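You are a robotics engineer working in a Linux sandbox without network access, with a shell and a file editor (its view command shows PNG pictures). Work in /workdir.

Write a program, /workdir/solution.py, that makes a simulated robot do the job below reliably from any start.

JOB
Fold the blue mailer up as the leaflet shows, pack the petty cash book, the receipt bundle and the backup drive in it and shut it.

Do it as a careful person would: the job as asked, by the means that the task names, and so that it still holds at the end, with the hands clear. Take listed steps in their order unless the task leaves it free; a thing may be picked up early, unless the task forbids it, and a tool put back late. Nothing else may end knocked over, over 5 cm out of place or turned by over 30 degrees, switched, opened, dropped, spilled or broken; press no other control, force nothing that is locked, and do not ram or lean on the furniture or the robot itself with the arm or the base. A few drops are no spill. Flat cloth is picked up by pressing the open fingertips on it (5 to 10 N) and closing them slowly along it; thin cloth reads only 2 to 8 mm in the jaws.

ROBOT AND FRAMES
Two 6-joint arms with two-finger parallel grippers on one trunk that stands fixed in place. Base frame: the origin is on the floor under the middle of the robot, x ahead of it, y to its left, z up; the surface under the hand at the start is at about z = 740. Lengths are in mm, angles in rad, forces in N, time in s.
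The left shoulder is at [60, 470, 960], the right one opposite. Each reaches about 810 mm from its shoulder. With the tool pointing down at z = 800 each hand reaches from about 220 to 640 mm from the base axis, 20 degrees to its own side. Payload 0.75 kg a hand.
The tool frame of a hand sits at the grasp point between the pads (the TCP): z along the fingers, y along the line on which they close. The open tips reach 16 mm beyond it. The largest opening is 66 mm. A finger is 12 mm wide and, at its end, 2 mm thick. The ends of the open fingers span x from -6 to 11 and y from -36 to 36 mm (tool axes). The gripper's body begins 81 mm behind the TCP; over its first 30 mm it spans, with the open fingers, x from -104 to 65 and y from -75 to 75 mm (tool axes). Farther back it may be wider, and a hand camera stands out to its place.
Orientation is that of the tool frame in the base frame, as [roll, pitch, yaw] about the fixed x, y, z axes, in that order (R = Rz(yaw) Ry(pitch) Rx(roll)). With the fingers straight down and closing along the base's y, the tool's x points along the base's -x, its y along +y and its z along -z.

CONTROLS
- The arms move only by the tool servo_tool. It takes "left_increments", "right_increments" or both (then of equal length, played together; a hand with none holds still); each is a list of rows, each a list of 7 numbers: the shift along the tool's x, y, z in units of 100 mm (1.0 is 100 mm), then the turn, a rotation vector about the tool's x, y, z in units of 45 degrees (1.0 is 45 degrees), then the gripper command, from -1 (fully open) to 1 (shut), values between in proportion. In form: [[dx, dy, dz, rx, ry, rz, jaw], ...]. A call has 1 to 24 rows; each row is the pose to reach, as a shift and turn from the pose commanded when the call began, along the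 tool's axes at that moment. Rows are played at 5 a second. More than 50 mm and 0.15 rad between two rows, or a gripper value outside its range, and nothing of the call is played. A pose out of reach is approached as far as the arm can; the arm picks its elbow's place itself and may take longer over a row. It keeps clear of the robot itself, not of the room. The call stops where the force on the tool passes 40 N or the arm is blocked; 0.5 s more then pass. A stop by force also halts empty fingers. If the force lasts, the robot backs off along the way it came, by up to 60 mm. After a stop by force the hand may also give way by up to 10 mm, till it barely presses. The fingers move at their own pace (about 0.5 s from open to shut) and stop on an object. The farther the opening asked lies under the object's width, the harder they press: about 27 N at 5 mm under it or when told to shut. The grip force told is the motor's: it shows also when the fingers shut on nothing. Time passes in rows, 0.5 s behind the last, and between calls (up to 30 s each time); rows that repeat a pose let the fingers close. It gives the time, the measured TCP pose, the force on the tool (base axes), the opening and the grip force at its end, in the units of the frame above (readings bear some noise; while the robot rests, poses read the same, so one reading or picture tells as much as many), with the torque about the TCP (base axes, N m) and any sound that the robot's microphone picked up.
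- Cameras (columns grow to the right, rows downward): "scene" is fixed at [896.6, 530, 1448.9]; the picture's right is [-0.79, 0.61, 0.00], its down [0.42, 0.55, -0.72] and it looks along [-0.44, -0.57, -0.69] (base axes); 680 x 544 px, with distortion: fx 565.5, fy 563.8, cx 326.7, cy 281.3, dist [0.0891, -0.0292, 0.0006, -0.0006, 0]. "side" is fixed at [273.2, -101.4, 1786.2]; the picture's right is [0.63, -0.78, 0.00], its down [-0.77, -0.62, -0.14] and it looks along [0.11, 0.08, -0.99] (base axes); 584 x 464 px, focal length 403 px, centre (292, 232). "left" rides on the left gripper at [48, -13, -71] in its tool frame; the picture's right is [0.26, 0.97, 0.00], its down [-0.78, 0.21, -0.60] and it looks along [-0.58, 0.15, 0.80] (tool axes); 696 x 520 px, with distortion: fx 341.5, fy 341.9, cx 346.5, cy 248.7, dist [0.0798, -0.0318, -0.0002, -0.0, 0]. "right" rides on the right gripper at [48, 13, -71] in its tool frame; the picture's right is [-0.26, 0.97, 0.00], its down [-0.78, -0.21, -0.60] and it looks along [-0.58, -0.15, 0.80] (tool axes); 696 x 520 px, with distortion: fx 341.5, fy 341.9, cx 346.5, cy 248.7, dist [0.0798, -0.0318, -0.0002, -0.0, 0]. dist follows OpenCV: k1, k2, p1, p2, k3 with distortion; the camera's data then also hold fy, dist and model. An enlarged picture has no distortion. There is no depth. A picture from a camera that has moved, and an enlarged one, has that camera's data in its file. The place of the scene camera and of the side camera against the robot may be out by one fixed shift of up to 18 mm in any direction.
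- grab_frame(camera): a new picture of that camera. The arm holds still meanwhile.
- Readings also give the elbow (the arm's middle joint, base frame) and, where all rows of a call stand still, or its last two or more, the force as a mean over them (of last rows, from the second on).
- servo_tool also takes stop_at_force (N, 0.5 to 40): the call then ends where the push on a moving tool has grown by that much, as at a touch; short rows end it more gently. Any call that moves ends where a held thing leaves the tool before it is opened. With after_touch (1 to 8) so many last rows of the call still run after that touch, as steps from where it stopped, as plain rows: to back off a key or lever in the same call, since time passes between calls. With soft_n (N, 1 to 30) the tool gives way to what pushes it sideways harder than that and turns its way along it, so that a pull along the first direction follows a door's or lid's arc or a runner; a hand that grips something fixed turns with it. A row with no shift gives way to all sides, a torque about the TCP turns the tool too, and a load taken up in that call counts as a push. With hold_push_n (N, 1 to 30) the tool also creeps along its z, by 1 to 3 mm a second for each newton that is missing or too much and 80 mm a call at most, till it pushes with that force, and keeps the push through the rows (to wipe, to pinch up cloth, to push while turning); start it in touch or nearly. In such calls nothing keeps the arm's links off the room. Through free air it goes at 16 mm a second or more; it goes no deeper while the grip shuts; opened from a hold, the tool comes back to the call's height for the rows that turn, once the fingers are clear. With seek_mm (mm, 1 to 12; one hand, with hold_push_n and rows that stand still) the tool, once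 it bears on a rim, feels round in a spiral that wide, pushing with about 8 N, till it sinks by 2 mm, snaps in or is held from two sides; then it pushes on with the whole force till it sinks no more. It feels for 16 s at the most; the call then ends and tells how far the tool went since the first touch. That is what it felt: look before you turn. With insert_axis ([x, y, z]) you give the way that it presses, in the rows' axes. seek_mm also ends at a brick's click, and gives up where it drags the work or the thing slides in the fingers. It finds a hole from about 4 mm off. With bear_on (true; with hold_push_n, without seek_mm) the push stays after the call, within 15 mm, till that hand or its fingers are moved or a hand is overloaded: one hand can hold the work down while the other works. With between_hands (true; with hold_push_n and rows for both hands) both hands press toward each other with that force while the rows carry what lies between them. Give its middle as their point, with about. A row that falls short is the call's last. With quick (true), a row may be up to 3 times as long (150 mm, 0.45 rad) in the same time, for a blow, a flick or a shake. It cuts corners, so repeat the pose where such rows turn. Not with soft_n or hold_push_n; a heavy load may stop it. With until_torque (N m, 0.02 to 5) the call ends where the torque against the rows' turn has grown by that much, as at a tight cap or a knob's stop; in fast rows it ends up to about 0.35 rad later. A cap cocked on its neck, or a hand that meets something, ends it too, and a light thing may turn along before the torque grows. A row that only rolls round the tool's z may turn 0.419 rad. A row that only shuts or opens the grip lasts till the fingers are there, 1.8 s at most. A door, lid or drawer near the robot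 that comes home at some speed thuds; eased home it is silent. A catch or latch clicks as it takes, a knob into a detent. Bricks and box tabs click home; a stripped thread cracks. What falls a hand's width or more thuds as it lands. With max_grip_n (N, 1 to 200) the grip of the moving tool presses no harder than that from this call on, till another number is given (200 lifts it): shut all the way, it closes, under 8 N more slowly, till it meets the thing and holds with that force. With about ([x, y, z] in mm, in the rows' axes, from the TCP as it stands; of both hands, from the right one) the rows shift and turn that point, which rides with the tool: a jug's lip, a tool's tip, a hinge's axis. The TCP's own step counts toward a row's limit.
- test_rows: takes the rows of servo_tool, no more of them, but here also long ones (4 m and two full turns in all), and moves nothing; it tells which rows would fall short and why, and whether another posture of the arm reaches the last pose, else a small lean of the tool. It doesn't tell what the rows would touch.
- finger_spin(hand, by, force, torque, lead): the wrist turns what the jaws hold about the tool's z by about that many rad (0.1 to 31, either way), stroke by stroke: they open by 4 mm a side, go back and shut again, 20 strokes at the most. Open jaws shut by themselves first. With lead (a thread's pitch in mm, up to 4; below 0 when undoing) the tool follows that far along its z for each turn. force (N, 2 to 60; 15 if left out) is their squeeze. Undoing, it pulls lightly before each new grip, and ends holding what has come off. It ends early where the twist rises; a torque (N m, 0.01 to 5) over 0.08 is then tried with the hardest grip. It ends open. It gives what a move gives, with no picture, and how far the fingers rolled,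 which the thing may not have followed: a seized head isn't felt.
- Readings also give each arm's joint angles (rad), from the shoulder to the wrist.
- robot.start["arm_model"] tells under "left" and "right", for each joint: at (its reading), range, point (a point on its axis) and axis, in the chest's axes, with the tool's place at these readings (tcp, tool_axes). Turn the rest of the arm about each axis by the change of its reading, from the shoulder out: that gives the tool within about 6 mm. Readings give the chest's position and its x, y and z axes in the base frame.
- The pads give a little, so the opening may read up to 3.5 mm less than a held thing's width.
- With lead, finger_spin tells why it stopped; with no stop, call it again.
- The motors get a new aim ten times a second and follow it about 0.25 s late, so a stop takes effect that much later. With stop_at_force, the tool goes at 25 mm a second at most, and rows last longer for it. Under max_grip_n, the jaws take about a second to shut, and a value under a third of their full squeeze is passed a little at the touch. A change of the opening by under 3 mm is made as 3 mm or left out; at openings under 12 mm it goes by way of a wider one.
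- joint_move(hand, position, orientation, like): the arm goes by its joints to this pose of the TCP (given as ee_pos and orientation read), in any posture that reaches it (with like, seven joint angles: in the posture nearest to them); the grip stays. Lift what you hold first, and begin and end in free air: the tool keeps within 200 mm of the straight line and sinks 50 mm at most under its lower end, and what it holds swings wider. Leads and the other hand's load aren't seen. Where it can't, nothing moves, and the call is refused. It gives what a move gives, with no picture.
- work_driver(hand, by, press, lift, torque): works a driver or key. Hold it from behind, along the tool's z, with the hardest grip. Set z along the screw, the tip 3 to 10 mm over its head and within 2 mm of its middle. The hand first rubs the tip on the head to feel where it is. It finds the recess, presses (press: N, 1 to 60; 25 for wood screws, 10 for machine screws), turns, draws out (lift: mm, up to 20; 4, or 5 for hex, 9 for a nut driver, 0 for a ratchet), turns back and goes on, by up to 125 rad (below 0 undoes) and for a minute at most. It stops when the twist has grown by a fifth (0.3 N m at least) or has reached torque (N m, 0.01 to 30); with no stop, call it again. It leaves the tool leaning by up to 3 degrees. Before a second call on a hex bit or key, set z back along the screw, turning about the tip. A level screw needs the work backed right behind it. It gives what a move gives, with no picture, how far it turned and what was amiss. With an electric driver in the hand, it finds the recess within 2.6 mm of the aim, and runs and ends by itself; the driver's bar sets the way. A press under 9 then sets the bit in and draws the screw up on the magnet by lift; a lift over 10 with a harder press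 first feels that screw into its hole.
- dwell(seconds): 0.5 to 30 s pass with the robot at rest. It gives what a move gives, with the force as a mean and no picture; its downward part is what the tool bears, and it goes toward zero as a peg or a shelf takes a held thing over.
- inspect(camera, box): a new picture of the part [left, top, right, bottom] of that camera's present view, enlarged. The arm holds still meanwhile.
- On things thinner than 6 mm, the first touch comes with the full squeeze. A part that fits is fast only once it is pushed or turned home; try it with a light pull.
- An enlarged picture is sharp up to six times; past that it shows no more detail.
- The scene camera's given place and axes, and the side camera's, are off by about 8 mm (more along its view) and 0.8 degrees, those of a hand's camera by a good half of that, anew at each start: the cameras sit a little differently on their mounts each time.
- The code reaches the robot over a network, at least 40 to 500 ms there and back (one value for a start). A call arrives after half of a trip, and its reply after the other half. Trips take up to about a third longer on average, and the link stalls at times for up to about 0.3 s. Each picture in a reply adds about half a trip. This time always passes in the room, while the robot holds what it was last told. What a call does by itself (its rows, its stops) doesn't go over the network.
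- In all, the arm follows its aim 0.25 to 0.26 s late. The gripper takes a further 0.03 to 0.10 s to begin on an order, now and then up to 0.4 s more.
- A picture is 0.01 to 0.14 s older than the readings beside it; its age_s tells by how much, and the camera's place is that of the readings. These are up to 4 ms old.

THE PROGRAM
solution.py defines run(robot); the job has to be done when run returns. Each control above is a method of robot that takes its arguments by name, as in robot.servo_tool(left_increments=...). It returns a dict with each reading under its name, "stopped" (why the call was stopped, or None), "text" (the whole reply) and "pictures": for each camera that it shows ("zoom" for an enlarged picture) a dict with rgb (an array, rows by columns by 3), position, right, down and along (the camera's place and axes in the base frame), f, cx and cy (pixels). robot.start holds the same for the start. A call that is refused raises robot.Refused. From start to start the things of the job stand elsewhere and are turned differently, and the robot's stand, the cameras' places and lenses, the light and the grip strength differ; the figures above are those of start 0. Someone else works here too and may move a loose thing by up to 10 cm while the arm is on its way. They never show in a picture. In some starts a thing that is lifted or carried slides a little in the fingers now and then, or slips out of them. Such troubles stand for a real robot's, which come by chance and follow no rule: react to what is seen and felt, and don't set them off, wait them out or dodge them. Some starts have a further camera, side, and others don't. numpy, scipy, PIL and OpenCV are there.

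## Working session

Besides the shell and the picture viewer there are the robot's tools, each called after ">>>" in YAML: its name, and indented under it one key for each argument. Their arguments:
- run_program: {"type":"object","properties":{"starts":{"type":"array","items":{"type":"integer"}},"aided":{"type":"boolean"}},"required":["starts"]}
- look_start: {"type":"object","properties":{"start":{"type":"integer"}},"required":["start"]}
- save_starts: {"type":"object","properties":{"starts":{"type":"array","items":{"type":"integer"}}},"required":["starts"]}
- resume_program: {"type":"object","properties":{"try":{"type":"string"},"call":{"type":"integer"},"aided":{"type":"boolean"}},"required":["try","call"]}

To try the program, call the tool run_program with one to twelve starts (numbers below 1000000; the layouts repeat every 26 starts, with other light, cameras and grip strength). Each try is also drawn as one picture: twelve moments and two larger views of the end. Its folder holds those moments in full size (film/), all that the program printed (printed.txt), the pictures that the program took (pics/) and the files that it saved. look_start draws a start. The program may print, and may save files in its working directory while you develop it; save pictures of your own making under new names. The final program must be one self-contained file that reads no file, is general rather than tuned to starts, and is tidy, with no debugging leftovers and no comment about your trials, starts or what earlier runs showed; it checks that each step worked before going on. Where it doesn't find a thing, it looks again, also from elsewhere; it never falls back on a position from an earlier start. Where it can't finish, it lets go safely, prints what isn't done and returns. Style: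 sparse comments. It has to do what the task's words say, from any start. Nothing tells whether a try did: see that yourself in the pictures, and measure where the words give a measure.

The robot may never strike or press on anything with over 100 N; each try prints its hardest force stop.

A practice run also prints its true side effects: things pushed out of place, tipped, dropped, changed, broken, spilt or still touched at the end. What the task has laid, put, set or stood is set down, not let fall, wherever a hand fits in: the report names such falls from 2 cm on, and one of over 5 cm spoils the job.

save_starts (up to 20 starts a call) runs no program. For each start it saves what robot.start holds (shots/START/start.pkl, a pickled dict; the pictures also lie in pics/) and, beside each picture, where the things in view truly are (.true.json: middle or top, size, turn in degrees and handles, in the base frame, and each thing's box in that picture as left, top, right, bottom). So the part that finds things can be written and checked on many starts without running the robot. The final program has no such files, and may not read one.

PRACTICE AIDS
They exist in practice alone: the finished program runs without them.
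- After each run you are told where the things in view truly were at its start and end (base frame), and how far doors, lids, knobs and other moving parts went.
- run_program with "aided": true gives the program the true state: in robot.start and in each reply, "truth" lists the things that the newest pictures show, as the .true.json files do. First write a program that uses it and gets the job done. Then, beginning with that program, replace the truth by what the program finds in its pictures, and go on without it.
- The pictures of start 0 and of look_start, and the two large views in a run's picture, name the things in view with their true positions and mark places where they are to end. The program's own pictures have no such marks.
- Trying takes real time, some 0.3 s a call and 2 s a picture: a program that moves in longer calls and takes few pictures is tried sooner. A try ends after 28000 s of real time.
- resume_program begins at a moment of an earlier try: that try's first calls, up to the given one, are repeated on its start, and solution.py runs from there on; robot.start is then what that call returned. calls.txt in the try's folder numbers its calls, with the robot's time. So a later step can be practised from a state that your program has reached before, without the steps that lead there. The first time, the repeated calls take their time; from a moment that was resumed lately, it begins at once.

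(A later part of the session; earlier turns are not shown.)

```bash
cd /workdir; cat src/a_core.py src/b_box.py src/e_rig.py
```

```text
"""Folds a roll-end mailer with two arms, packs three things into it and shuts it."""
import re
from contextlib import suppress
from functools import cached_property

import cv2
import numpy as np
from scipy.optimize import least_squares
from scipy.spatial.transform import Rotation

HANDS = ('left', 'right')
SIDE = {'left': 1, 'right': -1}
HAND = {1: 'left', -1: 'right'}
X, Y, Z = np.eye(3)


class Failed(Exception):
    pass


def vec(*a):
    return np.array(a, float)


def unit(v):
    return np.asarray(v, float) / np.linalg.norm(v)


def cosd(a):
    return np.cos(np.radians(a))


def sind(a):
    return np.sin(np.radians(a))


def wrap(a, period=360.0):
    return (a + period / 2) % period - period / 2


def rot(w):
    return cv2.Rodrigues(np.asarray(w, float))[0]


def turn(axis, degrees):
    return rot(np.asarray(axis, float) * np.radians(degrees))


def rotvec(R):
    return Rotation.from_matrix(R).as_rotvec()


def frame(R=None, p=(0, 0, 0)):
    T = np.eye(4)
    if R is not None:
        T[:3, :3] = R
    T[:3, 3] = p
    return T


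def inv(T):
    return frame(T[:3, :3].T, -T[:3, :3].T @ T[:3, 3])


def apply(T, P):
    return np.asarray(P, float) @ T[:3, :3].T + T[:3, 3]


def shift(T, d):
    return frame(None, d) @ T


def nudge(x):
    """Small rigid motion from a shift in mm and a rotation vector in degrees."""
    return frame(rot(np.radians(x[3:6])), x[:3])


def blend(A, B, t):
    return frame(A[:3, :3] @ rot(t * rotvec(A[:3, :3].T @ B[:3, :3])), A[:3, 3] + t * (B[:3, 3] - A[:3, 3]))


# ---------------------------------------------------------------- arm kinematics

UPPER, FORE, WRIST = np.hypot(59.55, 300), 300.0, 199.8
BEND = np.arctan2(59.55, 300)
FLANGE = np.array([[0, 0, 1.0], [0, 1, 0], [-1, 0, 0]])
Q_LOW = vec(-3.054, -1.815, 0.035, -3.054, -1.832, -3.054)
Q_HIGH = vec(3.054, 1.221, 3.106, 3.054, 2.199, 3.054)


def joint_signs(s):
    return vec(-s, 1, 1, -s, 1, -s)


def links(s, q):
    """Frames of the six joints and of the tool, for joint angles in right-handed signs."""
    T = frame(rot(Z * q[0]), (60, 470 * s, 960))
    out = [T]
    for axis, angle, shift in ((Y, q[1], (0, 0, 0)), (Y, q[2] - np.pi / 2, (59.55, 0, 300)), (X, q[3], (200, 0, 0)),
                               (Y, q[4], (100, 0, 0)), (X, q[5], (0, 0, 0))):
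        T = T @ frame(rot(axis * angle), shift)
        out.append(T)
    return out + [T @ frame(FLANGE, (WRIST, 0, 0))]


def solve_arm(s, T, near=None):
    """Joint angles for a tool pose (nearest to `near`), or None where the arm is too short."""
    w = T[:3, 3] - WRIST * T[:3, 2] - vec(60, 470 * s, 960)
    r, d = np.hypot(w[0], w[1]), np.linalg.norm(w)
    if d > UPPER + FORE - 1 or d < 80:
        return None
    shoulder = np.pi / 2 - np.arctan2(w[2], r) - np.arccos((UPPER ** 2 + d * d - FORE ** 2) / (2 * UPPER * d)) - BEND
    elbow = np.pi - np.arccos((UPPER ** 2 + FORE ** 2 - d * d) / (2 * UPPER * FORE)) + BEND
    waist = np.arctan2(w[1], w[0])
    M = (rot(Z * waist) @ rot(Y * (shoulder + elbow - np.pi / 2))).T @ T[:3, :3] @ FLANGE.T
    options = []
    for k in (1, -1):
        options.append(vec(waist, shoulder, elbow, np.arctan2(k * M[1, 0], -k * M[2, 0]),
                           k * np.arccos(np.clip(M[0, 0], -1, 1)), np.arctan2(k * M[0, 1], k * M[0, 2])))
    if near is None:
        return options[0]
    for q in options:
        q[3::2] = near[3::2] + wrap(q[3::2] - near[3::2], 2 * np.pi)
    return min(options, key=lambda q: np.abs(q - near).sum())


def in_range(q, margin=0.03):
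    return q is not None and bool(np.all(q > Q_LOW + margin) and np.all(q < Q_HIGH - margin))


def attitude(heading, tilt, spin):
    """Tool axes: turned by `spin` about the vertical, then the fingers swung by `tilt` from down toward `heading`."""
    return turn(vec(sind(heading), -cosd(heading), 0), tilt) @ turn(Z, spin) @ np.diag([-1.0, 1, -1])


def jacobian(s, q, point=None):
    """How the tool moves (mm at `point`, rad) with each joint."""
    F = links(s, q)
    point = F[-1][:3, 3] if point is None else point
    axes = [T[:3, k] for T, k in zip(F, (2, 1, 1, 0, 1, 0))]
    return np.array([np.r_[np.cross(a, point - T[:3, 3]), a] for a, T in zip(axes, F)]).T


# ---------------------------------------------------------------- the mailer

TABLE, CARD = 740.0, 2.8
HALF_U, HALF_V, HEIGHT, LID = 66.5, 108.3, 68.8, 130.2


def arc(centre, radius, a0, a1, n=5):
    return [(centre[0] + radius * cosd(a), centre[1] + radius * sind(a)) for a in np.linspace(a0, a1, n)]


def mirrored(half):
    return half + [(u, -v) for u, v in half[::-1] if v]


def build_panels():
    """name: (parent, point on the crease, crease axis, outline) on the flat blank; u runs to the lid, v to the left."""
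    panels = {
        'floor': (None, None, None, mirrored([(66.5, 108.3), (-66.5, 108.3)])),
        'front': ('floor', (-66.5, 0), Y, mirrored([(-66.5, 105.3), (-135.2, 105.3)] + arc((-135.2, 0), 10.5, 90, 0))),
        'back': ('floor', (66.5, 0), -Y, mirrored([(135.3, 105.3), (66.5, 105.3)])),
        'lid': ('back', (135.3, 0), -Y, mirrored([(265.5, 97.3), (135.3, 97.3)])),
        'tuck': ('lid', (265.5, 0), -Y, mirrored(arc((307.5, 73), 19.5, 0, 90) + [(265.5, 92.5)])),
    }
    ear = [(133.5, 105.3), (130.8, 143), (118, 167.5), (73, 167.5), (70, 164.5), (70, 105.3)]
    wing = [(258.5, 97.3), (236, 157.5), (192.5, 157.5), (177.3, 148.5), (163.7, 138.8), (150.5, 126.5), (141.3, 112.5),
            (138, 97.3)]
    for s, k in ((1, 'L'), (-1, 'R')):
        for name, parent, crease, outline in (
                ('earB', 'back', 105, ear), ('earF', 'front', 105, [(-u, v) for u, v in ear]), ('wing', 'lid', 97, wing),
                ('outer', 'floor', 108.3, [(67.7, 108.3), (67.7, 177.5), (-67.7, 177.5), (-67.7, 108.3)]),
                ('top', 'outer' + k, 177.3, [(63.6, 177.5), (63.6, 184.2), (-63.6, 184.2), (-63.6, 177.5)]),
                ('inner', 'top' + k, 184.2, [(63.6, 184.2), (60.7, 251.5), (-60.7, 251.5), (-63.6, 184.2)])):
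            panels[name + k] = (parent, (0, s * crease), s * X, [(u, s * v) for u, v in outline])
    for name, (parent, point, axis, outline) in panels.items():
        outline = np.array(outline, float)
        if cv2.contourArea(outline.astype(np.float32), True) < 0:
            outline = outline[::-1]
        panels[name] = (parent, None if point is None else vec(*point, 0), axis, outline)
    return panels


PANELS = build_panels()
CREASES = [name for name in PANELS if name != 'floor']


def panel_frames(pose, angles):
    """Where each panel's flat coordinates lie in the base frame; z = 0 is the middle of the card."""
    out = {'floor': pose}
    for name in CREASES:
        parent, point, axis, _ = PANELS[name]
        R = turn(axis, angles.get(name, 0.0))
        out[name] = out[parent] @ frame(R, point - R @ point)
    return out


def on_table(x, y, yaw):
    return frame(turn(Z, yaw), (x, y, TABLE + CARD / 2))


def inside(outline, P):
    a, b = outline, np.roll(outline, -1, 0)
    u, v = P[:, :1], P[:, 1:2]
    spans = (a[:, 1] > v) != (b[:, 1] > v)
    cross = a[:, 0] + (v - a[:, 1]) * (b[:, 0] - a[:, 0]) / np.where(b[:, 1] == a[:, 1], 1, b[:, 1] - a[:, 1])
    return (spans & (u < cross)).sum(1) % 2 == 1


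def rim_samples(outline, step):
    """Points along an outline, with their outward normals."""
    points, normals = [], []
    for a, b in zip(outline, np.roll(outline, -1, 0)):
        length = np.linalg.norm(b - a)
        n = max(1, int(round(length / step)))
        points += [a + (b - a) * (i + 0.5) / n for i in range(n)]
        normals += [vec(b[1] - a[1], a[0] - b[0]) / length] * n
    return np.pad(points, ((0, 0), (0, 1))), np.pad(normals, ((0, 0), (0, 1)))


def on_blank(P):
    return np.any([inside(p[3], P) for p in PANELS.values()], 0)


def blank_rim():
    points, normals = map(np.vstack, zip(*[rim_samples(p[3], 5) for p in PANELS.values()]))
    free = ~on_blank(points + 2 * normals) & ~on_blank(points + 5 * normals)
    return points[free], normals[free]


RIM, RIM_NORMALS = blank_rim()


# ---------------------------------------------------------------- moving

OPEN, SHUT = -1.0, 1.0
STIFFNESS = vec(170, 330, 230, 65, 100, 10) * 1000


def slack(s, q):
    """How far each joint sags under its command, and how far friction holds it back (rad)."""
    reach = np.linalg.norm(apply(links(s, q)[-1], (0, 0, -130))[:2] - (60, 470 * s)) / 100 - 4
    return (np.radians([0, 1.2 + 0.32 * reach, 0.27, 0, 0.05, 0]),
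            np.radians([0.15, 1.05 + 0.12 * reach, 0.4, 0.15, 0.22, 0.16]))


def jaw_for(width):
    return float(np.clip(1 - width / 33, -1, 1))


class Rig:
    """The two arms. Poses are true tool poses; joint offsets and friction are made up for on the way to the motors."""

    def __init__(self, robot):
        self.robot = robot
        self.now = robot.start
        self.error = {h: np.zeros(12) for h in HANDS}
        self.fixed = {c: View(p) for c, p in robot.start['pictures'].items() if c in ('scene', 'side')}
        self.jaw = {h: OPEN for h in HANDS}
        self.adrift = set(HANDS)  # hands whose commanded pose is known only roughly: at the start and after a stop
        self.clicks = 0
        self.aim, self.goal, self.lean, self.bias, self.load = {}, {}, {}, {}, {}
        for h in HANDS:
            self.sync(h)

    def call(self, control, **arguments):
        try:
            self.now = getattr(self.robot, control)(**arguments)
        except self.robot.Refused as refusal:
            self.goal = {h: self.pose(h) for h in HANDS}
            raise Failed(f'the robot refused: {refusal}') from None
        self.clicks += ''.join(re.findall(r'heard:.*', self.now['text'])).count('click')

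    def sync(self, h):
        self.aim[h], self.goal[h] = self.reading(h), self.pose(h)
        self.lean[h], self.bias[h], self.load[h] = np.zeros(6), np.zeros(6), np.zeros(3)

    def command(self, h, q):
        sag, friction = slack(SIDE[h], q)
        q = q + self.lean[h] * friction - sag + self.bias[h] + self.load[h] @ jacobian(SIDE[h], q)[:3] / STIFFNESS
        return links(SIDE[h], q - np.radians(self.error[h][:6]))[-1]

    def jump(self, h, T):
        """Goes by the joints; afterwards the commanded pose is known exactly."""
        q = self.solve(h, T, None)
        aim = self.command(h, q)
        self.call('joint_move', hand=h, position=aim[:3, 3].tolist(),
                  orientation=Rotation.from_matrix(aim[:3, :3]).as_euler('xyz').tolist(),
                  like=np.insert(q * joint_signs(SIDE[h]), 2, 0).tolist())
        if self.now['stopped']:
            self.halt(self.now['stopped'])
        self.aim[h], self.goal[h] = aim, T
        self.adrift.discard(h)

    def halt(self, why):
        self.adrift = set(HANDS)
        for h in HANDS:
            self.sync(h)
        raise Failed(why)

    def reading(self, h):
        return frame(Rotation.from_euler('xyz', self.now[h + '_orientation']).as_matrix(), self.now[h + '_ee_pos'])

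    def motors(self, h, T=None):
        q = np.delete(self.now[h + '_joint angles'], 2) * joint_signs(SIDE[h])
        exact = solve_arm(SIDE[h], self.reading(h) if T is None else T, q)
        return exact if exact is not None and np.abs(exact - q).max() < 0.02 else q

    def joints(self, h):
        return self.motors(h) + np.radians(self.error[h][:6])

    def pose(self, h):
        return links(SIDE[h], self.joints(h))[-1]

    def force(self, h):
        return np.array(self.now[h + '_force'], float)

    def width(self, h):
        return self.now[h + '_gripper_width']

    def send(self, paths, **options):
        """Plays motor poses, {hand: [(pose, jaw), ...]}; goes on where card has only slipped from between the pads."""
        slips = 0
        while any(paths.values()):
            rows = {}
            for h, path in paths.items():
                steps = [(inv(self.aim[h]) @ T, jaw) for T, jaw in path[:24]]
                rows[h + '_increments'] = [[*(D[:3, 3] / 100).tolist(), *(rotvec(D[:3, :3]) / (np.pi / 4)).tolist(), jaw]
                                           for D, jaw in steps]
            self.call('servo_tool', **rows, **options)
            for h, path in paths.items():
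                self.aim[h], self.jaw[h] = path[:24][-1]
            stop = self.now['stopped'] or 'out of reach' in self.now['text'] and 'a pose was out of reach'
            if not stop:
                paths = {h: path[24:] for h, path in paths.items()}
                continue
            self.adrift, slips = set(HANDS), slips + 1
            slipped = re.search(r'row (\d+).*held thing left', stop)
            if not slipped or slips > 8:
                self.halt(stop)
            rest = {h: path[int(slipped.group(1)):] or path[-1:] for h, path in paths.items()}
            count = max(map(len, rest.values()))
            rest = {h: rest.get(h) or [(self.aim[h], self.jaw[h])] * count for h in HANDS}
            self.aim = {h: self.reading(h) for h in HANDS}
            paths = self.spread(rest)

    def plan(self, paths, step, by_joints=False):
        """Joint angles and jaw values, row by row, on the way through the given poses."""
        state = {h: (self.goal[h], self.jaw[h], solve_arm(SIDE[h], self.goal[h], self.joints(h))) for h in paths}
        rows = {h: [] for h in paths}
        for i in range(max(map(len, paths.values()))):
            ends, count = {}, 1
            for h, path in paths.items():
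                point = path[min(i, len(path) - 1)]
                T, jaw = point if isinstance(point, tuple) else (point, state[h][1])
                ends[h] = (T, jaw, self.solve(h, T, None if by_joints else state[h][2]))
                D = inv(state[h][0]) @ T
                count = max(count, np.linalg.norm(apply(D, TIP) - TIP) / step,
                            np.linalg.norm(rotvec(D[:3, :3])) / min(0.125, step / 120),
                            np.abs(ends[h][2] - state[h][2]).max() / 0.15 * by_joints)
            count = int(np.ceil(count))
            for h, (T, jaw, end) in ends.items():
                A, before, begin = state[h]
                q = begin
                for t in np.arange(1, count + 1) / count:
                    q = begin + t * (end - begin) if by_joints else self.solve(h, blend(A, T, t), q)
                    rows[h].append((q, float(before + t * (jaw - before))))
                state[h] = (T, jaw, q)
        return rows

    def solve(self, h, T, near):
        q = solve_arm(SIDE[h], T, near)
        if q is None or not in_range(q - np.radians(self.error[h][:6]), 0.015):
            raise Failed(f'the {h} arm cannot reach {np.round(T[:3, 3])}')
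        return q

    def drive(self, rows, **options):
        """Plays planned rows, with each motor led by its friction in the way it is to turn."""
        paths = {}
        for h, path in rows.items():
            at, paths[h] = solve_arm(SIDE[h], self.goal[h], self.joints(h)), []
            for q, jaw in path:
                self.lean[h] = np.clip(self.lean[h] + (q - at) / 0.002, -1, 1)
                self.bias[h] = self.bias[h] * np.exp(-np.abs(q - at).max() / 0.3)
                paths[h].append((self.command(h, q), jaw))
                at = q
            self.goal[h] = links(SIDE[h], at)[-1]
        self.send(self.spread(paths), **options)

    def spread(self, paths):
        """Puts rows in between wherever a step is longer than the robot takes."""
        out, before = {h: [] for h in paths}, dict(self.aim)
        for row in zip(*paths.values()):
            steps = [inv(before[h]) @ T for h, (T, _) in zip(paths, row)]
            n = 1 + int(max(max(np.linalg.norm(D[:3, 3]) / 49, np.linalg.norm(rotvec(D[:3, :3])) / 0.145) for D in steps))
            for h, (T, jaw) in zip(paths, row):
                out[h] += [(blend(before[h], T, (i + 1) / n), jaw) for i in range(n)]
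                before[h] = T
        return out

    def move(self, paths, step=30.0, **options):
        """Straight pieces through poses, {hand: [pose or (pose, jaw), ...]}; the hands keep in step."""
        self.drive(self.plan(paths, step), **options)

    def go(self, h, *path, **options):
        self.move({h: list(path)}, **options)

    def swing(self, paths):
        """Like move, but by the joints: for free air."""
        for h in self.adrift & set(paths):
            self.jump(h, self.goal[h])
        self.drive(self.plan(paths, 40.0, by_joints=True))

    def grip(self, h, jaw, force=200):
        self.send({h: [(self.aim[h], jaw)]}, max_grip_n=force)

    def wait(self, seconds):
        self.call('dwell', seconds=seconds)

    def tip(self, h):
        return apply(self.pose(h), TIP)

    def miss(self, h):
        return self.tip(h) - apply(self.goal[h], TIP)

    def settle(self, *hands, within=1.0, tries=4):
        """Creeps up on the goal joint by joint: a joint that fell short is asked for that much more."""
        for _ in range(tries):
            paths = {}
            for h in hands:
                if np.linalg.norm(self.miss(h)) > within:
                    s, q = SIDE[h], self.joints(h)
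                    goal = solve_arm(s, self.goal[h], q)
                    lag = goal - q
                    far = np.abs(lag) * np.linalg.norm(jacobian(s, q)[:3], axis=0) > 0.4 * within
                    self.bias[h] = np.clip(self.bias[h] + far * lag * np.where(lag * self.lean[h] > 0, 1, 0.5), -0.012, 0.012)
                    self.lean[h] = np.where(far, np.sign(lag), self.lean[h])
                    paths[h] = [(self.command(h, goal), self.jaw[h])]
            if not paths:
                break
            self.send(self.spread(paths))

    def press(self, loads, rows=3):
        """Changes, over some rows, the force that each hand is to bear on its work where it stands."""
        paths = {}
        for h, load in loads.items():
            q, paths[h] = solve_arm(SIDE[h], self.goal[h], self.joints(h)), []
            for self.load[h] in np.linspace(self.load[h], load, rows + 1)[1:]:
                paths[h].append((self.command(h, q), self.jaw[h]))
        self.send(self.spread(paths))

    def relax(self, *hands, lift=0.3):
        """Takes the load off hands that press down, too little for the joints' friction to let them rise."""
        paths = {}
        for h in hands:
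            q = self.joints(h)
            rise = np.linalg.lstsq(jacobian(SIDE[h], q), vec(0, 0, 1, 0, 0, 0), rcond=1e-6)[0]
            self.goal[h], self.bias[h], self.load[h] = self.pose(h), np.zeros(6), np.zeros(3)
            self.lean[h] = lift * np.clip(rise / 0.001, -1, 1)
            paths[h] = [(self.command(h, q), self.jaw[h])]
        self.send(self.spread(paths))

    def view(self, camera, picture):
        view = View(picture)
        if camera in HANDS:
            view.motors = self.motors(camera, view.pose @ inv(MOUNT[SIDE[camera]]))
            view.pose = camera_pose(SIDE[camera], view.motors, self.error[camera])
        else:
            view.pose = self.fixed[camera].pose
        hulls = []
        for h in HANDS:
            hulls += arm_hulls(SIDE[h], self.joints(h), self.width(h))[:2 if h == camera else None]
        hide(view, hulls, 6 if camera in HANDS else 2)
        return view

    def look(self, camera):
        return self.view(camera, self.robot.grab_frame(camera=camera)['pictures'][camera])

    def zoom(self, camera, points):
        """An enlarged picture of the points from a fixed camera."""
        whole = self.fixed[camera]
        px = whole.project(points)
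        half = whole.size * min(np.max(np.ptp(px, axis=0) / whole.size), 1) / 2
        middle = np.clip((px.min(0) + px.max(0)) / 2, half, whole.size - half)
        box = np.r_[middle - half, middle + half].round().astype(int).tolist()
        return self.view(camera, self.robot.inspect(camera=camera, box=box)['pictures']['zoom'])
```

```bash
cd /workdir; cat src/c_view.py src/d_err.py src/g_cal.py src/f_xitems.py
```

```text
# ---------------------------------------------------------------- pictures

class View:
    """A picture with its lens; `pose` is the camera's frame (right, down, along) in the base frame."""

    def __init__(self, picture):
        self.rgb = np.asarray(picture['rgb']).astype(np.float32)
        axes = np.array([picture['right'], picture['down'], picture['along']], float).T
        self.pose = frame(Rotation.from_matrix(axes).as_matrix(), picture['position'])
        self.focal = vec(picture['f'], picture.get('fy') or picture['f'])
        self.centre = vec(picture['cx'], picture['cy']) - 0.5
        self.dist = np.zeros(5) if picture.get('dist') is None else np.array(picture['dist'], float)
        self.size = vec(*self.rgb.shape[1::-1])
        self.blue = self.rgb[..., 2] - self.rgb[..., 0]
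        self.hidden = np.zeros(self.rgb.shape[:2], np.float32)

    @cached_property
    def signs(self):
        """Tint toward blue (without the camera's colour cast), brightness and what the arms hide."""
        red, green, blue = cv2.split(cv2.GaussianBlur(self.rgb, (0, 0), 0.7))
        tint = (blue - red) / (blue + red + 14)
        card = tint[(tint > 0.14) & (blue > 80)]
        cast = float(np.clip(np.median(card) - 0.31, -0.11, 0.03)) if card.size > 2000 else -0.04
        return cv2.merge([tint - cast, np.log(green + blue + 25), self.hidden])

    def project(self, P, pose=None):
        q = apply(inv(self.pose if pose is None else pose), P)
        depth = np.maximum(q[..., 2], 1e-3)
        x, y = np.clip(q[..., 0] / depth, -4, 4), np.clip(q[..., 1] / depth, -4, 4)
        k1, k2, p1, p2, k3 = self.dist
        r2 = np.minimum(x * x + y * y, 2.0)
        d = 1 + r2 * (k1 + r2 * (k2 + r2 * k3))
        return np.stack([x * d + 2 * p1 * x * y + p2 * (r2 + 2 * x * x),
                         y * d + p1 * (r2 + 2 * y * y) + 2 * p2 * x * y], -1) * self.focal + self.centre

    def rays(self, pixels):
        K = np.array([[self.focal[0], 0, self.centre[0]], [0, self.focal[1], self.centre[1]], [0, 0, 1]])
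        xy = cv2.undistortPoints(np.asarray(pixels, float).reshape(-1, 1, 2), K, self.dist)[:, 0]
        return np.c_[xy, np.ones(len(xy))] @ self.pose[:3, :3].T

    def on_plane(self, pixels, z):
        d = self.rays(pixels)
        return self.pose[:3, 3] + d * ((z - self.pose[2, 3]) / d[:, 2:])

    def shows(self, pixels, margin=2):
        return np.all((pixels > margin) & (pixels < self.size - 1 - margin), -1)


def sample(image, pixels):
    m = np.asarray(pixels, np.float32)
    m = m[:, None] if m.ndim == 2 else m
    out = cv2.remap(image, m[..., 0], m[..., 1], cv2.INTER_LINEAR, borderMode=cv2.BORDER_REPLICATE)
    return out[:, 0] if np.ndim(pixels) == 2 else out


def screen_normals(view, P, along, out):
    """Pixels of edge points, and the unit normals of the edges in the picture on the side of `out`."""
    px = view.project(P)
    t = view.project(P + along) - px
    n = np.c_[t[:, 1], -t[:, 0]] / (np.linalg.norm(t, axis=1, keepdims=True) + 1e-9)
    return px, n * np.sign(np.sum(n * (view.project(P + out) - px), 1, keepdims=True) + 1e-12)


def peaks(score, steps):
    """Place of each row's largest value, between the samples."""
    i = np.clip(score.argmax(1), 1, score.shape[1] - 2)
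    rows = np.arange(len(score))
    a, b, c = score[rows, i - 1], score[rows, i], score[rows, i + 1]
    return steps[i] + np.clip(0.5 * (a - c) / np.minimum(a - 2 * b + c, -1e-6), -1, 1) * (steps[1] - steps[0]), i


def rim_edges(view, pose, reach):
    """Finds the flat blank's rim near where `pose` puts it: rim indices, pixels found, their normals."""
    P = apply(pose, RIM + Z * CARD / 2)
    out = RIM_NORMALS @ pose[:3, :3].T
    px, n = screen_normals(view, P, np.cross(Z, out), out)
    steps = np.arange(-reach, reach + 0.1, 0.5)
    line = px[:, None] + n[:, None] * steps[None, :, None]
    drop = sample(view.blue, line - n[:, None]) - sample(view.blue, line + n[:, None])
    offset, i = peaks(drop * (1 - 0.4 * np.abs(steps) / reach), steps)
    found = px + n * offset[:, None]
    near, far = sample(view.rgb, found - 3 * n), sample(view.rgb, found + 5 * n)
    good = (view.shows(found, 6) & (drop[np.arange(len(i)), i] > 14) & (np.abs(offset) < reach - 0.6)
            & (near[:, 2] > 1.35 * near[:, 0] + 10) & (near[:, 2] > 70) & (far[:, 0] > 0.5 * near[:, 2])
            & (far[:, 2] < 1.25 * far[:, 0]) & (sample(view.hidden, found) < 0.1))
    return np.flatnonzero(good), found[good], n[good]


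# ---------------------------------------------------------------- the arms' shape and errors

MOUNT = {1: frame(rot(np.radians([-31.17, -23.97, 72.43])), (48.21, -12.69, -70.83)),
         -1: frame(rot(np.radians([-25.70, -33.37, 100.79])), (48.21, 12.69, -70.83))}
TIP = vec(3.3, 0, 16.3)


def block(xs, ys, zs):
    return np.array([(x, y, z) for x in xs for y in ys for z in zs], float)


FINGER = np.vstack([block((-2, 8.5), (0, 2), (16.3,)), block((-18.5, 16), (2.5, 20), (-20,)),
                    block((-28, 27), (3.5, 25), (-44,)), block((-22, 24), (3.5, 25), (-75,))])
BODY = [block((-22, 28), (-75, 75), (-97, -76)), block((-104, -55), (-23, 23), (-135, -88)),
        block((-55, -20), (-15, 15), (-130, -98)), block((42, 65), (-23, 23), (-92, -70)),
        block((-30, 30), (-30, 30), (-140, -97))]
LIMBS = [(1, block((-25, 75), (-30, 30), (0, 325))), (2, block((-25, 205), (-28, 28), (-25, 25))),
         (3, block((0, 120), (-35, 35), (-25, 25))), (4, block((-20, 70), (-32, 32), (-22, 58)))]


def arm_hulls(s, q, width):
    """Convex pieces that cover an arm: the two fingers, the gripper's body, the links."""
    F = links(s, q)
    fingers = [(FINGER + Y * width / 2) * vec(1, k, 1) for k in (1, -1)]
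    return [apply(F[-1], P) for P in fingers + BODY] + [apply(F[i], P) for i, P in LIMBS]


def hide(view, hulls, margin):
    mask = np.zeros(view.hidden.shape, np.uint8)
    for P in hulls:
        P = np.linspace(P[:, None], P[None], 7).reshape(-1, 3)
        P = P[apply(inv(view.pose), P)[:, 2] > 8]
        if len(P) > 2:
            cv2.fillConvexPoly(mask, cv2.convexHull(view.project(P).astype(np.int32)), 1)
    view.hidden = cv2.dilate(mask, np.ones((2 * margin + 1,) * 2, np.uint8)).astype(np.float32)


def camera_pose(s, q, error):
    """True pose of a hand's camera; `error` holds six joint offsets (degrees) and the mount's nudge."""
    return links(s, q + np.radians(error[:6]))[-1] @ MOUNT[s] @ nudge(error[6:])


def colour_masks(rgb):
    red, blue = rgb[..., 0], rgb[..., 2]
    return (blue > 1.3 * red + 6) & (blue > 65) & (rgb[..., 1] > red), (blue < 1.2 * red) & (red > 80)


def search_blank(views):
    """Rough x, y and yaw of the flat blank, by laying its shape over what the pictures show of the table."""
    cell = 4.0
    xs, ys = np.arange(-150, 950, cell), np.arange(-700, 700, cell)
    grid = np.stack([*np.meshgrid(xs, ys, indexing='ij'), np.full((len(xs), len(ys)), TABLE + CARD)], -1)
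    votes = np.zeros(grid.shape[:2], np.float32)
    for view in views:
        px = view.project(grid)
        blue, bare = colour_masks(sample(view.rgb, px))
        votes += (blue * 1.0 - bare) * view.shows(px) * (sample(view.hidden, px) < 0.5) * (grid[..., 0] > 195)
    span = np.arange(-88, 89) * cell
    local = np.stack(np.meshgrid(span, span, indexing='ij'), -1).reshape(-1, 2)
    shape = on_blank(local).reshape(len(span), -1).astype(np.float32)
    best = (-np.inf,)
    for yaw in range(-90, 91, 2):
        turned = cv2.warpAffine(shape, cv2.getRotationMatrix2D((88, 88), yaw, 1), shape.shape)
        score = cv2.matchTemplate(votes, turned, cv2.TM_CCORR)
        i, j = np.unravel_index(score.argmax(), score.shape)
        best = max(best, (score[i, j] / shape.sum(), xs[i + 88], ys[j + 88], yaw))
    return vec(*best[1:]) if best[0] > 0.3 else None


def sight_blank(view, pose, rough):
    """The camera's pose in the blank's frame with the square root of its information, or None."""
    if rough:
        blue, bare = (cv2.GaussianBlur(m * (1 - view.hidden), (0, 0), 3) for m in colour_masks(view.rgb))
        within, beyond = apply(pose, RIM - 6 * RIM_NORMALS), apply(pose, RIM + 6 * RIM_NORMALS)

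        def match(T):
            a, b = view.project(within, T), view.project(beyond, T)
            return np.sum(sample(blue, a) * sample(bare, b) * view.shows(a) * view.shows(b))
        swings = np.arange(-rough, rough + 0.1)
        view.pose = max((view.pose @ nudge(vec(0, 0, 0, a, b, c)) for a in swings for b in swings for c in swings[::2]),
                        key=match)
    for reach in (14, 10, 6, 3, 3):
        index, found, normals = rim_edges(view, pose, reach)
        if len(index) < 50:
            return None
        P, start = apply(pose, RIM[index] + Z * CARD / 2), view.pose
        fit = least_squares(lambda x: np.r_[np.sum((view.project(P, start @ nudge(x)) - found) * normals, 1), 0.02 * x],
                            np.zeros(6), loss='cauchy', f_scale=max(0.5, reach / 5))
        view.pose = start @ nudge(fit.x)
    if np.percentile(np.abs(fit.fun[:-6]), 75) > 0.7:
        return None
    spread = np.linalg.inv(fit.jac.T @ fit.jac) * 0.8 ** 2 + np.diag(vec(0.6, 0.6, 0.6, 0.12, 0.12, 0.12) ** 2)
    return inv(pose) @ view.pose, np.linalg.cholesky(np.linalg.inv(spread)).T


def adjust(sightings, place):
    """Fits the blank's place and both arms' errors to the hand cameras' sightings of the blank."""
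    usual = np.tile(vec(1, 1, 1, 2.5, 2.5, 2.5, 5, 5, 5, 0.5, 0.5, 0.5), 2)

    def misfits(x):
        out = []
        for s, q, seen, weight in sightings:
            D = inv(on_table(*x[:3]) @ seen) @ camera_pose(s, q, x[3:15] if s == 1 else x[15:])
            out.append(weight @ np.r_[D[:3, 3], np.degrees(rotvec(D[:3, :3]))])
        return np.r_[np.ravel(out), x[3:] / usual, (x[:3] - place) / 30]
    x = least_squares(misfits, np.r_[place, np.zeros(24)], loss='soft_l1', f_scale=2.0).x
    return x[:3], {'left': x[3:15], 'right': x[15:]}, np.linalg.norm(misfits(x)[:-27].reshape(-1, 6), axis=1)


# ---------------------------------------------------------------- getting to know the arms

def hand_pose(s, point, heading, tilt, spin):
    """Tool pose with the fingertips' middle at `point`; given for the left hand, mirrored for the right (s = -1)."""
    R = attitude(s * heading, tilt, s * spin)
    return frame(R, vec(1, s, 1) * point - R @ TIP)


def rest_pose(s):
    return hand_pose(s, (340, 390, 980), -90, 10, -60)


# fingertip place (y from the blank's middle), heading, tilt, spin
SURVEY = [((330, 230, 960), -90, 10, -50), ((300, 130, 930), -90, 0, -10), ((290, 40, 860), -70, 25, 10),
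          ((330, -30, 850), -90, 35, 55), ((400, 40, 900), -90, 30, -60), ((470, 60, 900), -80, 20, -150),
          ((480, 190, 880), -130, 15, -170), ((400, 260, 840), -90, 15, -110), ((300, 270, 830), -90, 35, -70),
          ((310, 200, 850), 0, 15, -20)]
SURVEY_PAIRS = [(0, 0), (1, 9), (2, 8), (3, 7), (4, 7), (5, 6), (6, 5), (7, 4), (8, 3), (9, 2), (0, 1)]


def survey(rig, place):
    """Looks at the flat blank from many postures; gives its place if the sightings agree."""
    sightings, across, misfit = [], np.clip(place[1], -50, 50), None
    for n, pair in enumerate(SURVEY_PAIRS):
        rig.swing({h: [hand_pose(SIDE[h], SURVEY[i][0] + Y * SIDE[h] * across, *SURVEY[i][1:])]
                   for h, i in zip(HANDS, pair)})
        for h in HANDS:
            view = rig.look(h)
            seen = sight_blank(view, on_table(*place), 8 if sum(s == SIDE[h] for s, *_ in sightings) < 3 else 2)
            if seen:
                sightings.append((SIDE[h], view.motors, *seen))
        if sightings:
            place, rig.error, misfit = adjust(sightings, place)
    rig.swing({h: [rest_pose(SIDE[h])] for h in HANDS})
    if min(sum(s == side for s, *_ in sightings) for side in (1, -1)) >= 7 and np.percentile(misfit, 90) < 8:
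        return place


def calibrate(rig):
    """Learns the errors of the arms and of all cameras from the flat blank; gives the blank's place."""
    views = [rig.view(c, p) for c, p in rig.robot.start['pictures'].items()]
    for h in HANDS:
        rig.jump(h, rest_pose(SIDE[h]))
    for _ in range(3):
        place = search_blank(views + [rig.look(c) for c in rig.fixed])
        place = None if place is None else survey(rig, place)
        if place is not None:
            break
        rig.error = {h: np.zeros(12) for h in HANDS}
        rig.swing({h: [hand_pose(SIDE[h], *SURVEY[0])] for h in HANDS})
        views = [rig.look(h) for h in HANDS]
        rig.swing({h: [rest_pose(SIDE[h])] for h in HANDS})
    else:
        raise Failed('the flat blank was not seen clearly')
    views = {c: rig.look(c) for c in rig.fixed}
    rig.fixed = {c: view for c, view in views.items() if sight_blank(view, on_table(*place), 3)}
    return place


# ---------------------------------------------------------------- finding the three things

BOOK, RECEIPTS, DRIVE = 'petty cash book', 'receipt bundle', 'backup drive'
THINGS, THICK = (BOOK, RECEIPTS, DRIVE), 15.0
# patches of each top face: from, to along its length; from, to across it; brightness and redness against the table
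LOOKS = {BOOK: [(-56, 56, -28, 28, -0.3, 1.0), (-56, 56, 21, 28, -0.7, 0.15), (14, 35, -17, 13, 0.0, 0.65)],
         RECEIPTS: [(-57.5, 57.5, -28, 28, 0.35, 0.0), (-50, 52, -22, 22, 0.22, 0.0), (-3, 3, -28, 28, 0.0, 0.75)],
         DRIVE: [(-50, 50, -27, 27, -0.9, 0.0), (-17, 17, -21, 21, 0.25, 0.0)]}


def seen_at(view, points):
    """Brightness and redness at points, whether it is blue card, and how much the view of each is worth."""
    px, depth = view.project(points), apply(inv(view.pose), points)[..., 2]
    distance = np.linalg.norm(points - view.pose[:3, 3], axis=-1)
    steep = (view.pose[2, 3] - points[..., 2]) / distance
    red, green, blue = cv2.split(sample(view.rgb, px))
    tint, _, hidden = cv2.split(sample(view.signs, px))
    good = view.shows(px) & (depth > 0.55 * distance) & (hidden < 0.1) & (steep > 0.4)
    return (np.stack([np.log(red + green + blue + 30), np.log((red + 10) / (green + 10))], -1),
            (tint > 0.22) & (blue > 45), good * np.minimum(view.focal[0] / np.maximum(depth, 40), 1.2) ** 2 * steep ** 4)


def from_above(views, middle, spans, cell, z):
    """Brightness and redness at height z, merged over the views; the table and the blue card count as zero."""
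    def grid(spans, cell):
        axes = [m + np.arange(-int(a / cell), int(a / cell) + 1) * cell for m, a in zip(middle, spans)]
        return np.stack(np.meshgrid(*axes, [z], indexing='ij'), -1)[:, :, 0]
    points, around = grid(spans, cell), grid(np.maximum(spans, 200), 6)
    total, weights = np.zeros((*points.shape[:2], 2)), np.full(points.shape[:2], 1e-6)
    for view in views:
        signs, card, weight = seen_at(view, around)
        table = signs[(weight > 0) & ~card]
        if len(table) > 100:
            signs, card, weight = seen_at(view, points)
            total += (signs - np.median(table, 0)) * (weight * ~card)[..., None]
            weights += weight
    return points, np.clip(total / weights[..., None], (-1.2, -0.6), (0.7, 1.2)).astype(np.float32)


def match_item(name, picture, cell, yaws):
    """The best match of a thing's look: score, row and column of its middle, yaw."""
    half = int(68 / cell)
    size = (2 * half + 1,) * 2
    span = np.arange(-half, half + 1) * cell
    x, y = np.meshgrid(span, span, indexing='ij')
    energy = (cv2.blur(picture ** 2, size) - cv2.blur(picture, size) ** 2).sum(-1)[half:-half, half:-half] * x.size
    best = []
    for yaw in yaws:
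        a, b, look = x * cosd(yaw) + y * sind(yaw), y * cosd(yaw) - x * sind(yaw), np.zeros((*size, 2))
        for a0, a1, b0, b1, *colour in LOOKS[name]:
            cover = np.clip(np.min([a - a0, a1 - a, b - b0, b1 - b], 0) / cell + 0.5, 0, 1)
            look += (colour - look) * cover[..., None]
        look = (look - look.mean((0, 1))).astype(np.float32)
        own = np.sum(look ** 2)
        score = cv2.matchTemplate(picture, look, cv2.TM_CCORR) / np.sqrt(own * (np.maximum(energy, 0) + 0.15 * own))
        i, j = np.unravel_index(score.argmax(), score.shape)
        best.append((score[i, j], i + half, j + half, yaw))
    return max(best)


def find_item(name, views, middle, spans, z=TABLE + THICK):
    """Score and (x, y, yaw of its length) of a thing whose middle lies within `spans` of `middle`."""
    yaws = np.arange(0, 360 if name == BOOK else 180, 10)
    for cell in (3.0, 1.0):
        points, picture = from_above(views, middle, np.add(spans, 68), cell, z)
        score, i, j, yaw = match_item(name, picture, cell, yaws)
        middle, spans, yaws = points[i, j, :2], (12, 12), yaw + np.arange(-9, 10, 1.5)
    return score, vec(*middle, yaw)
```

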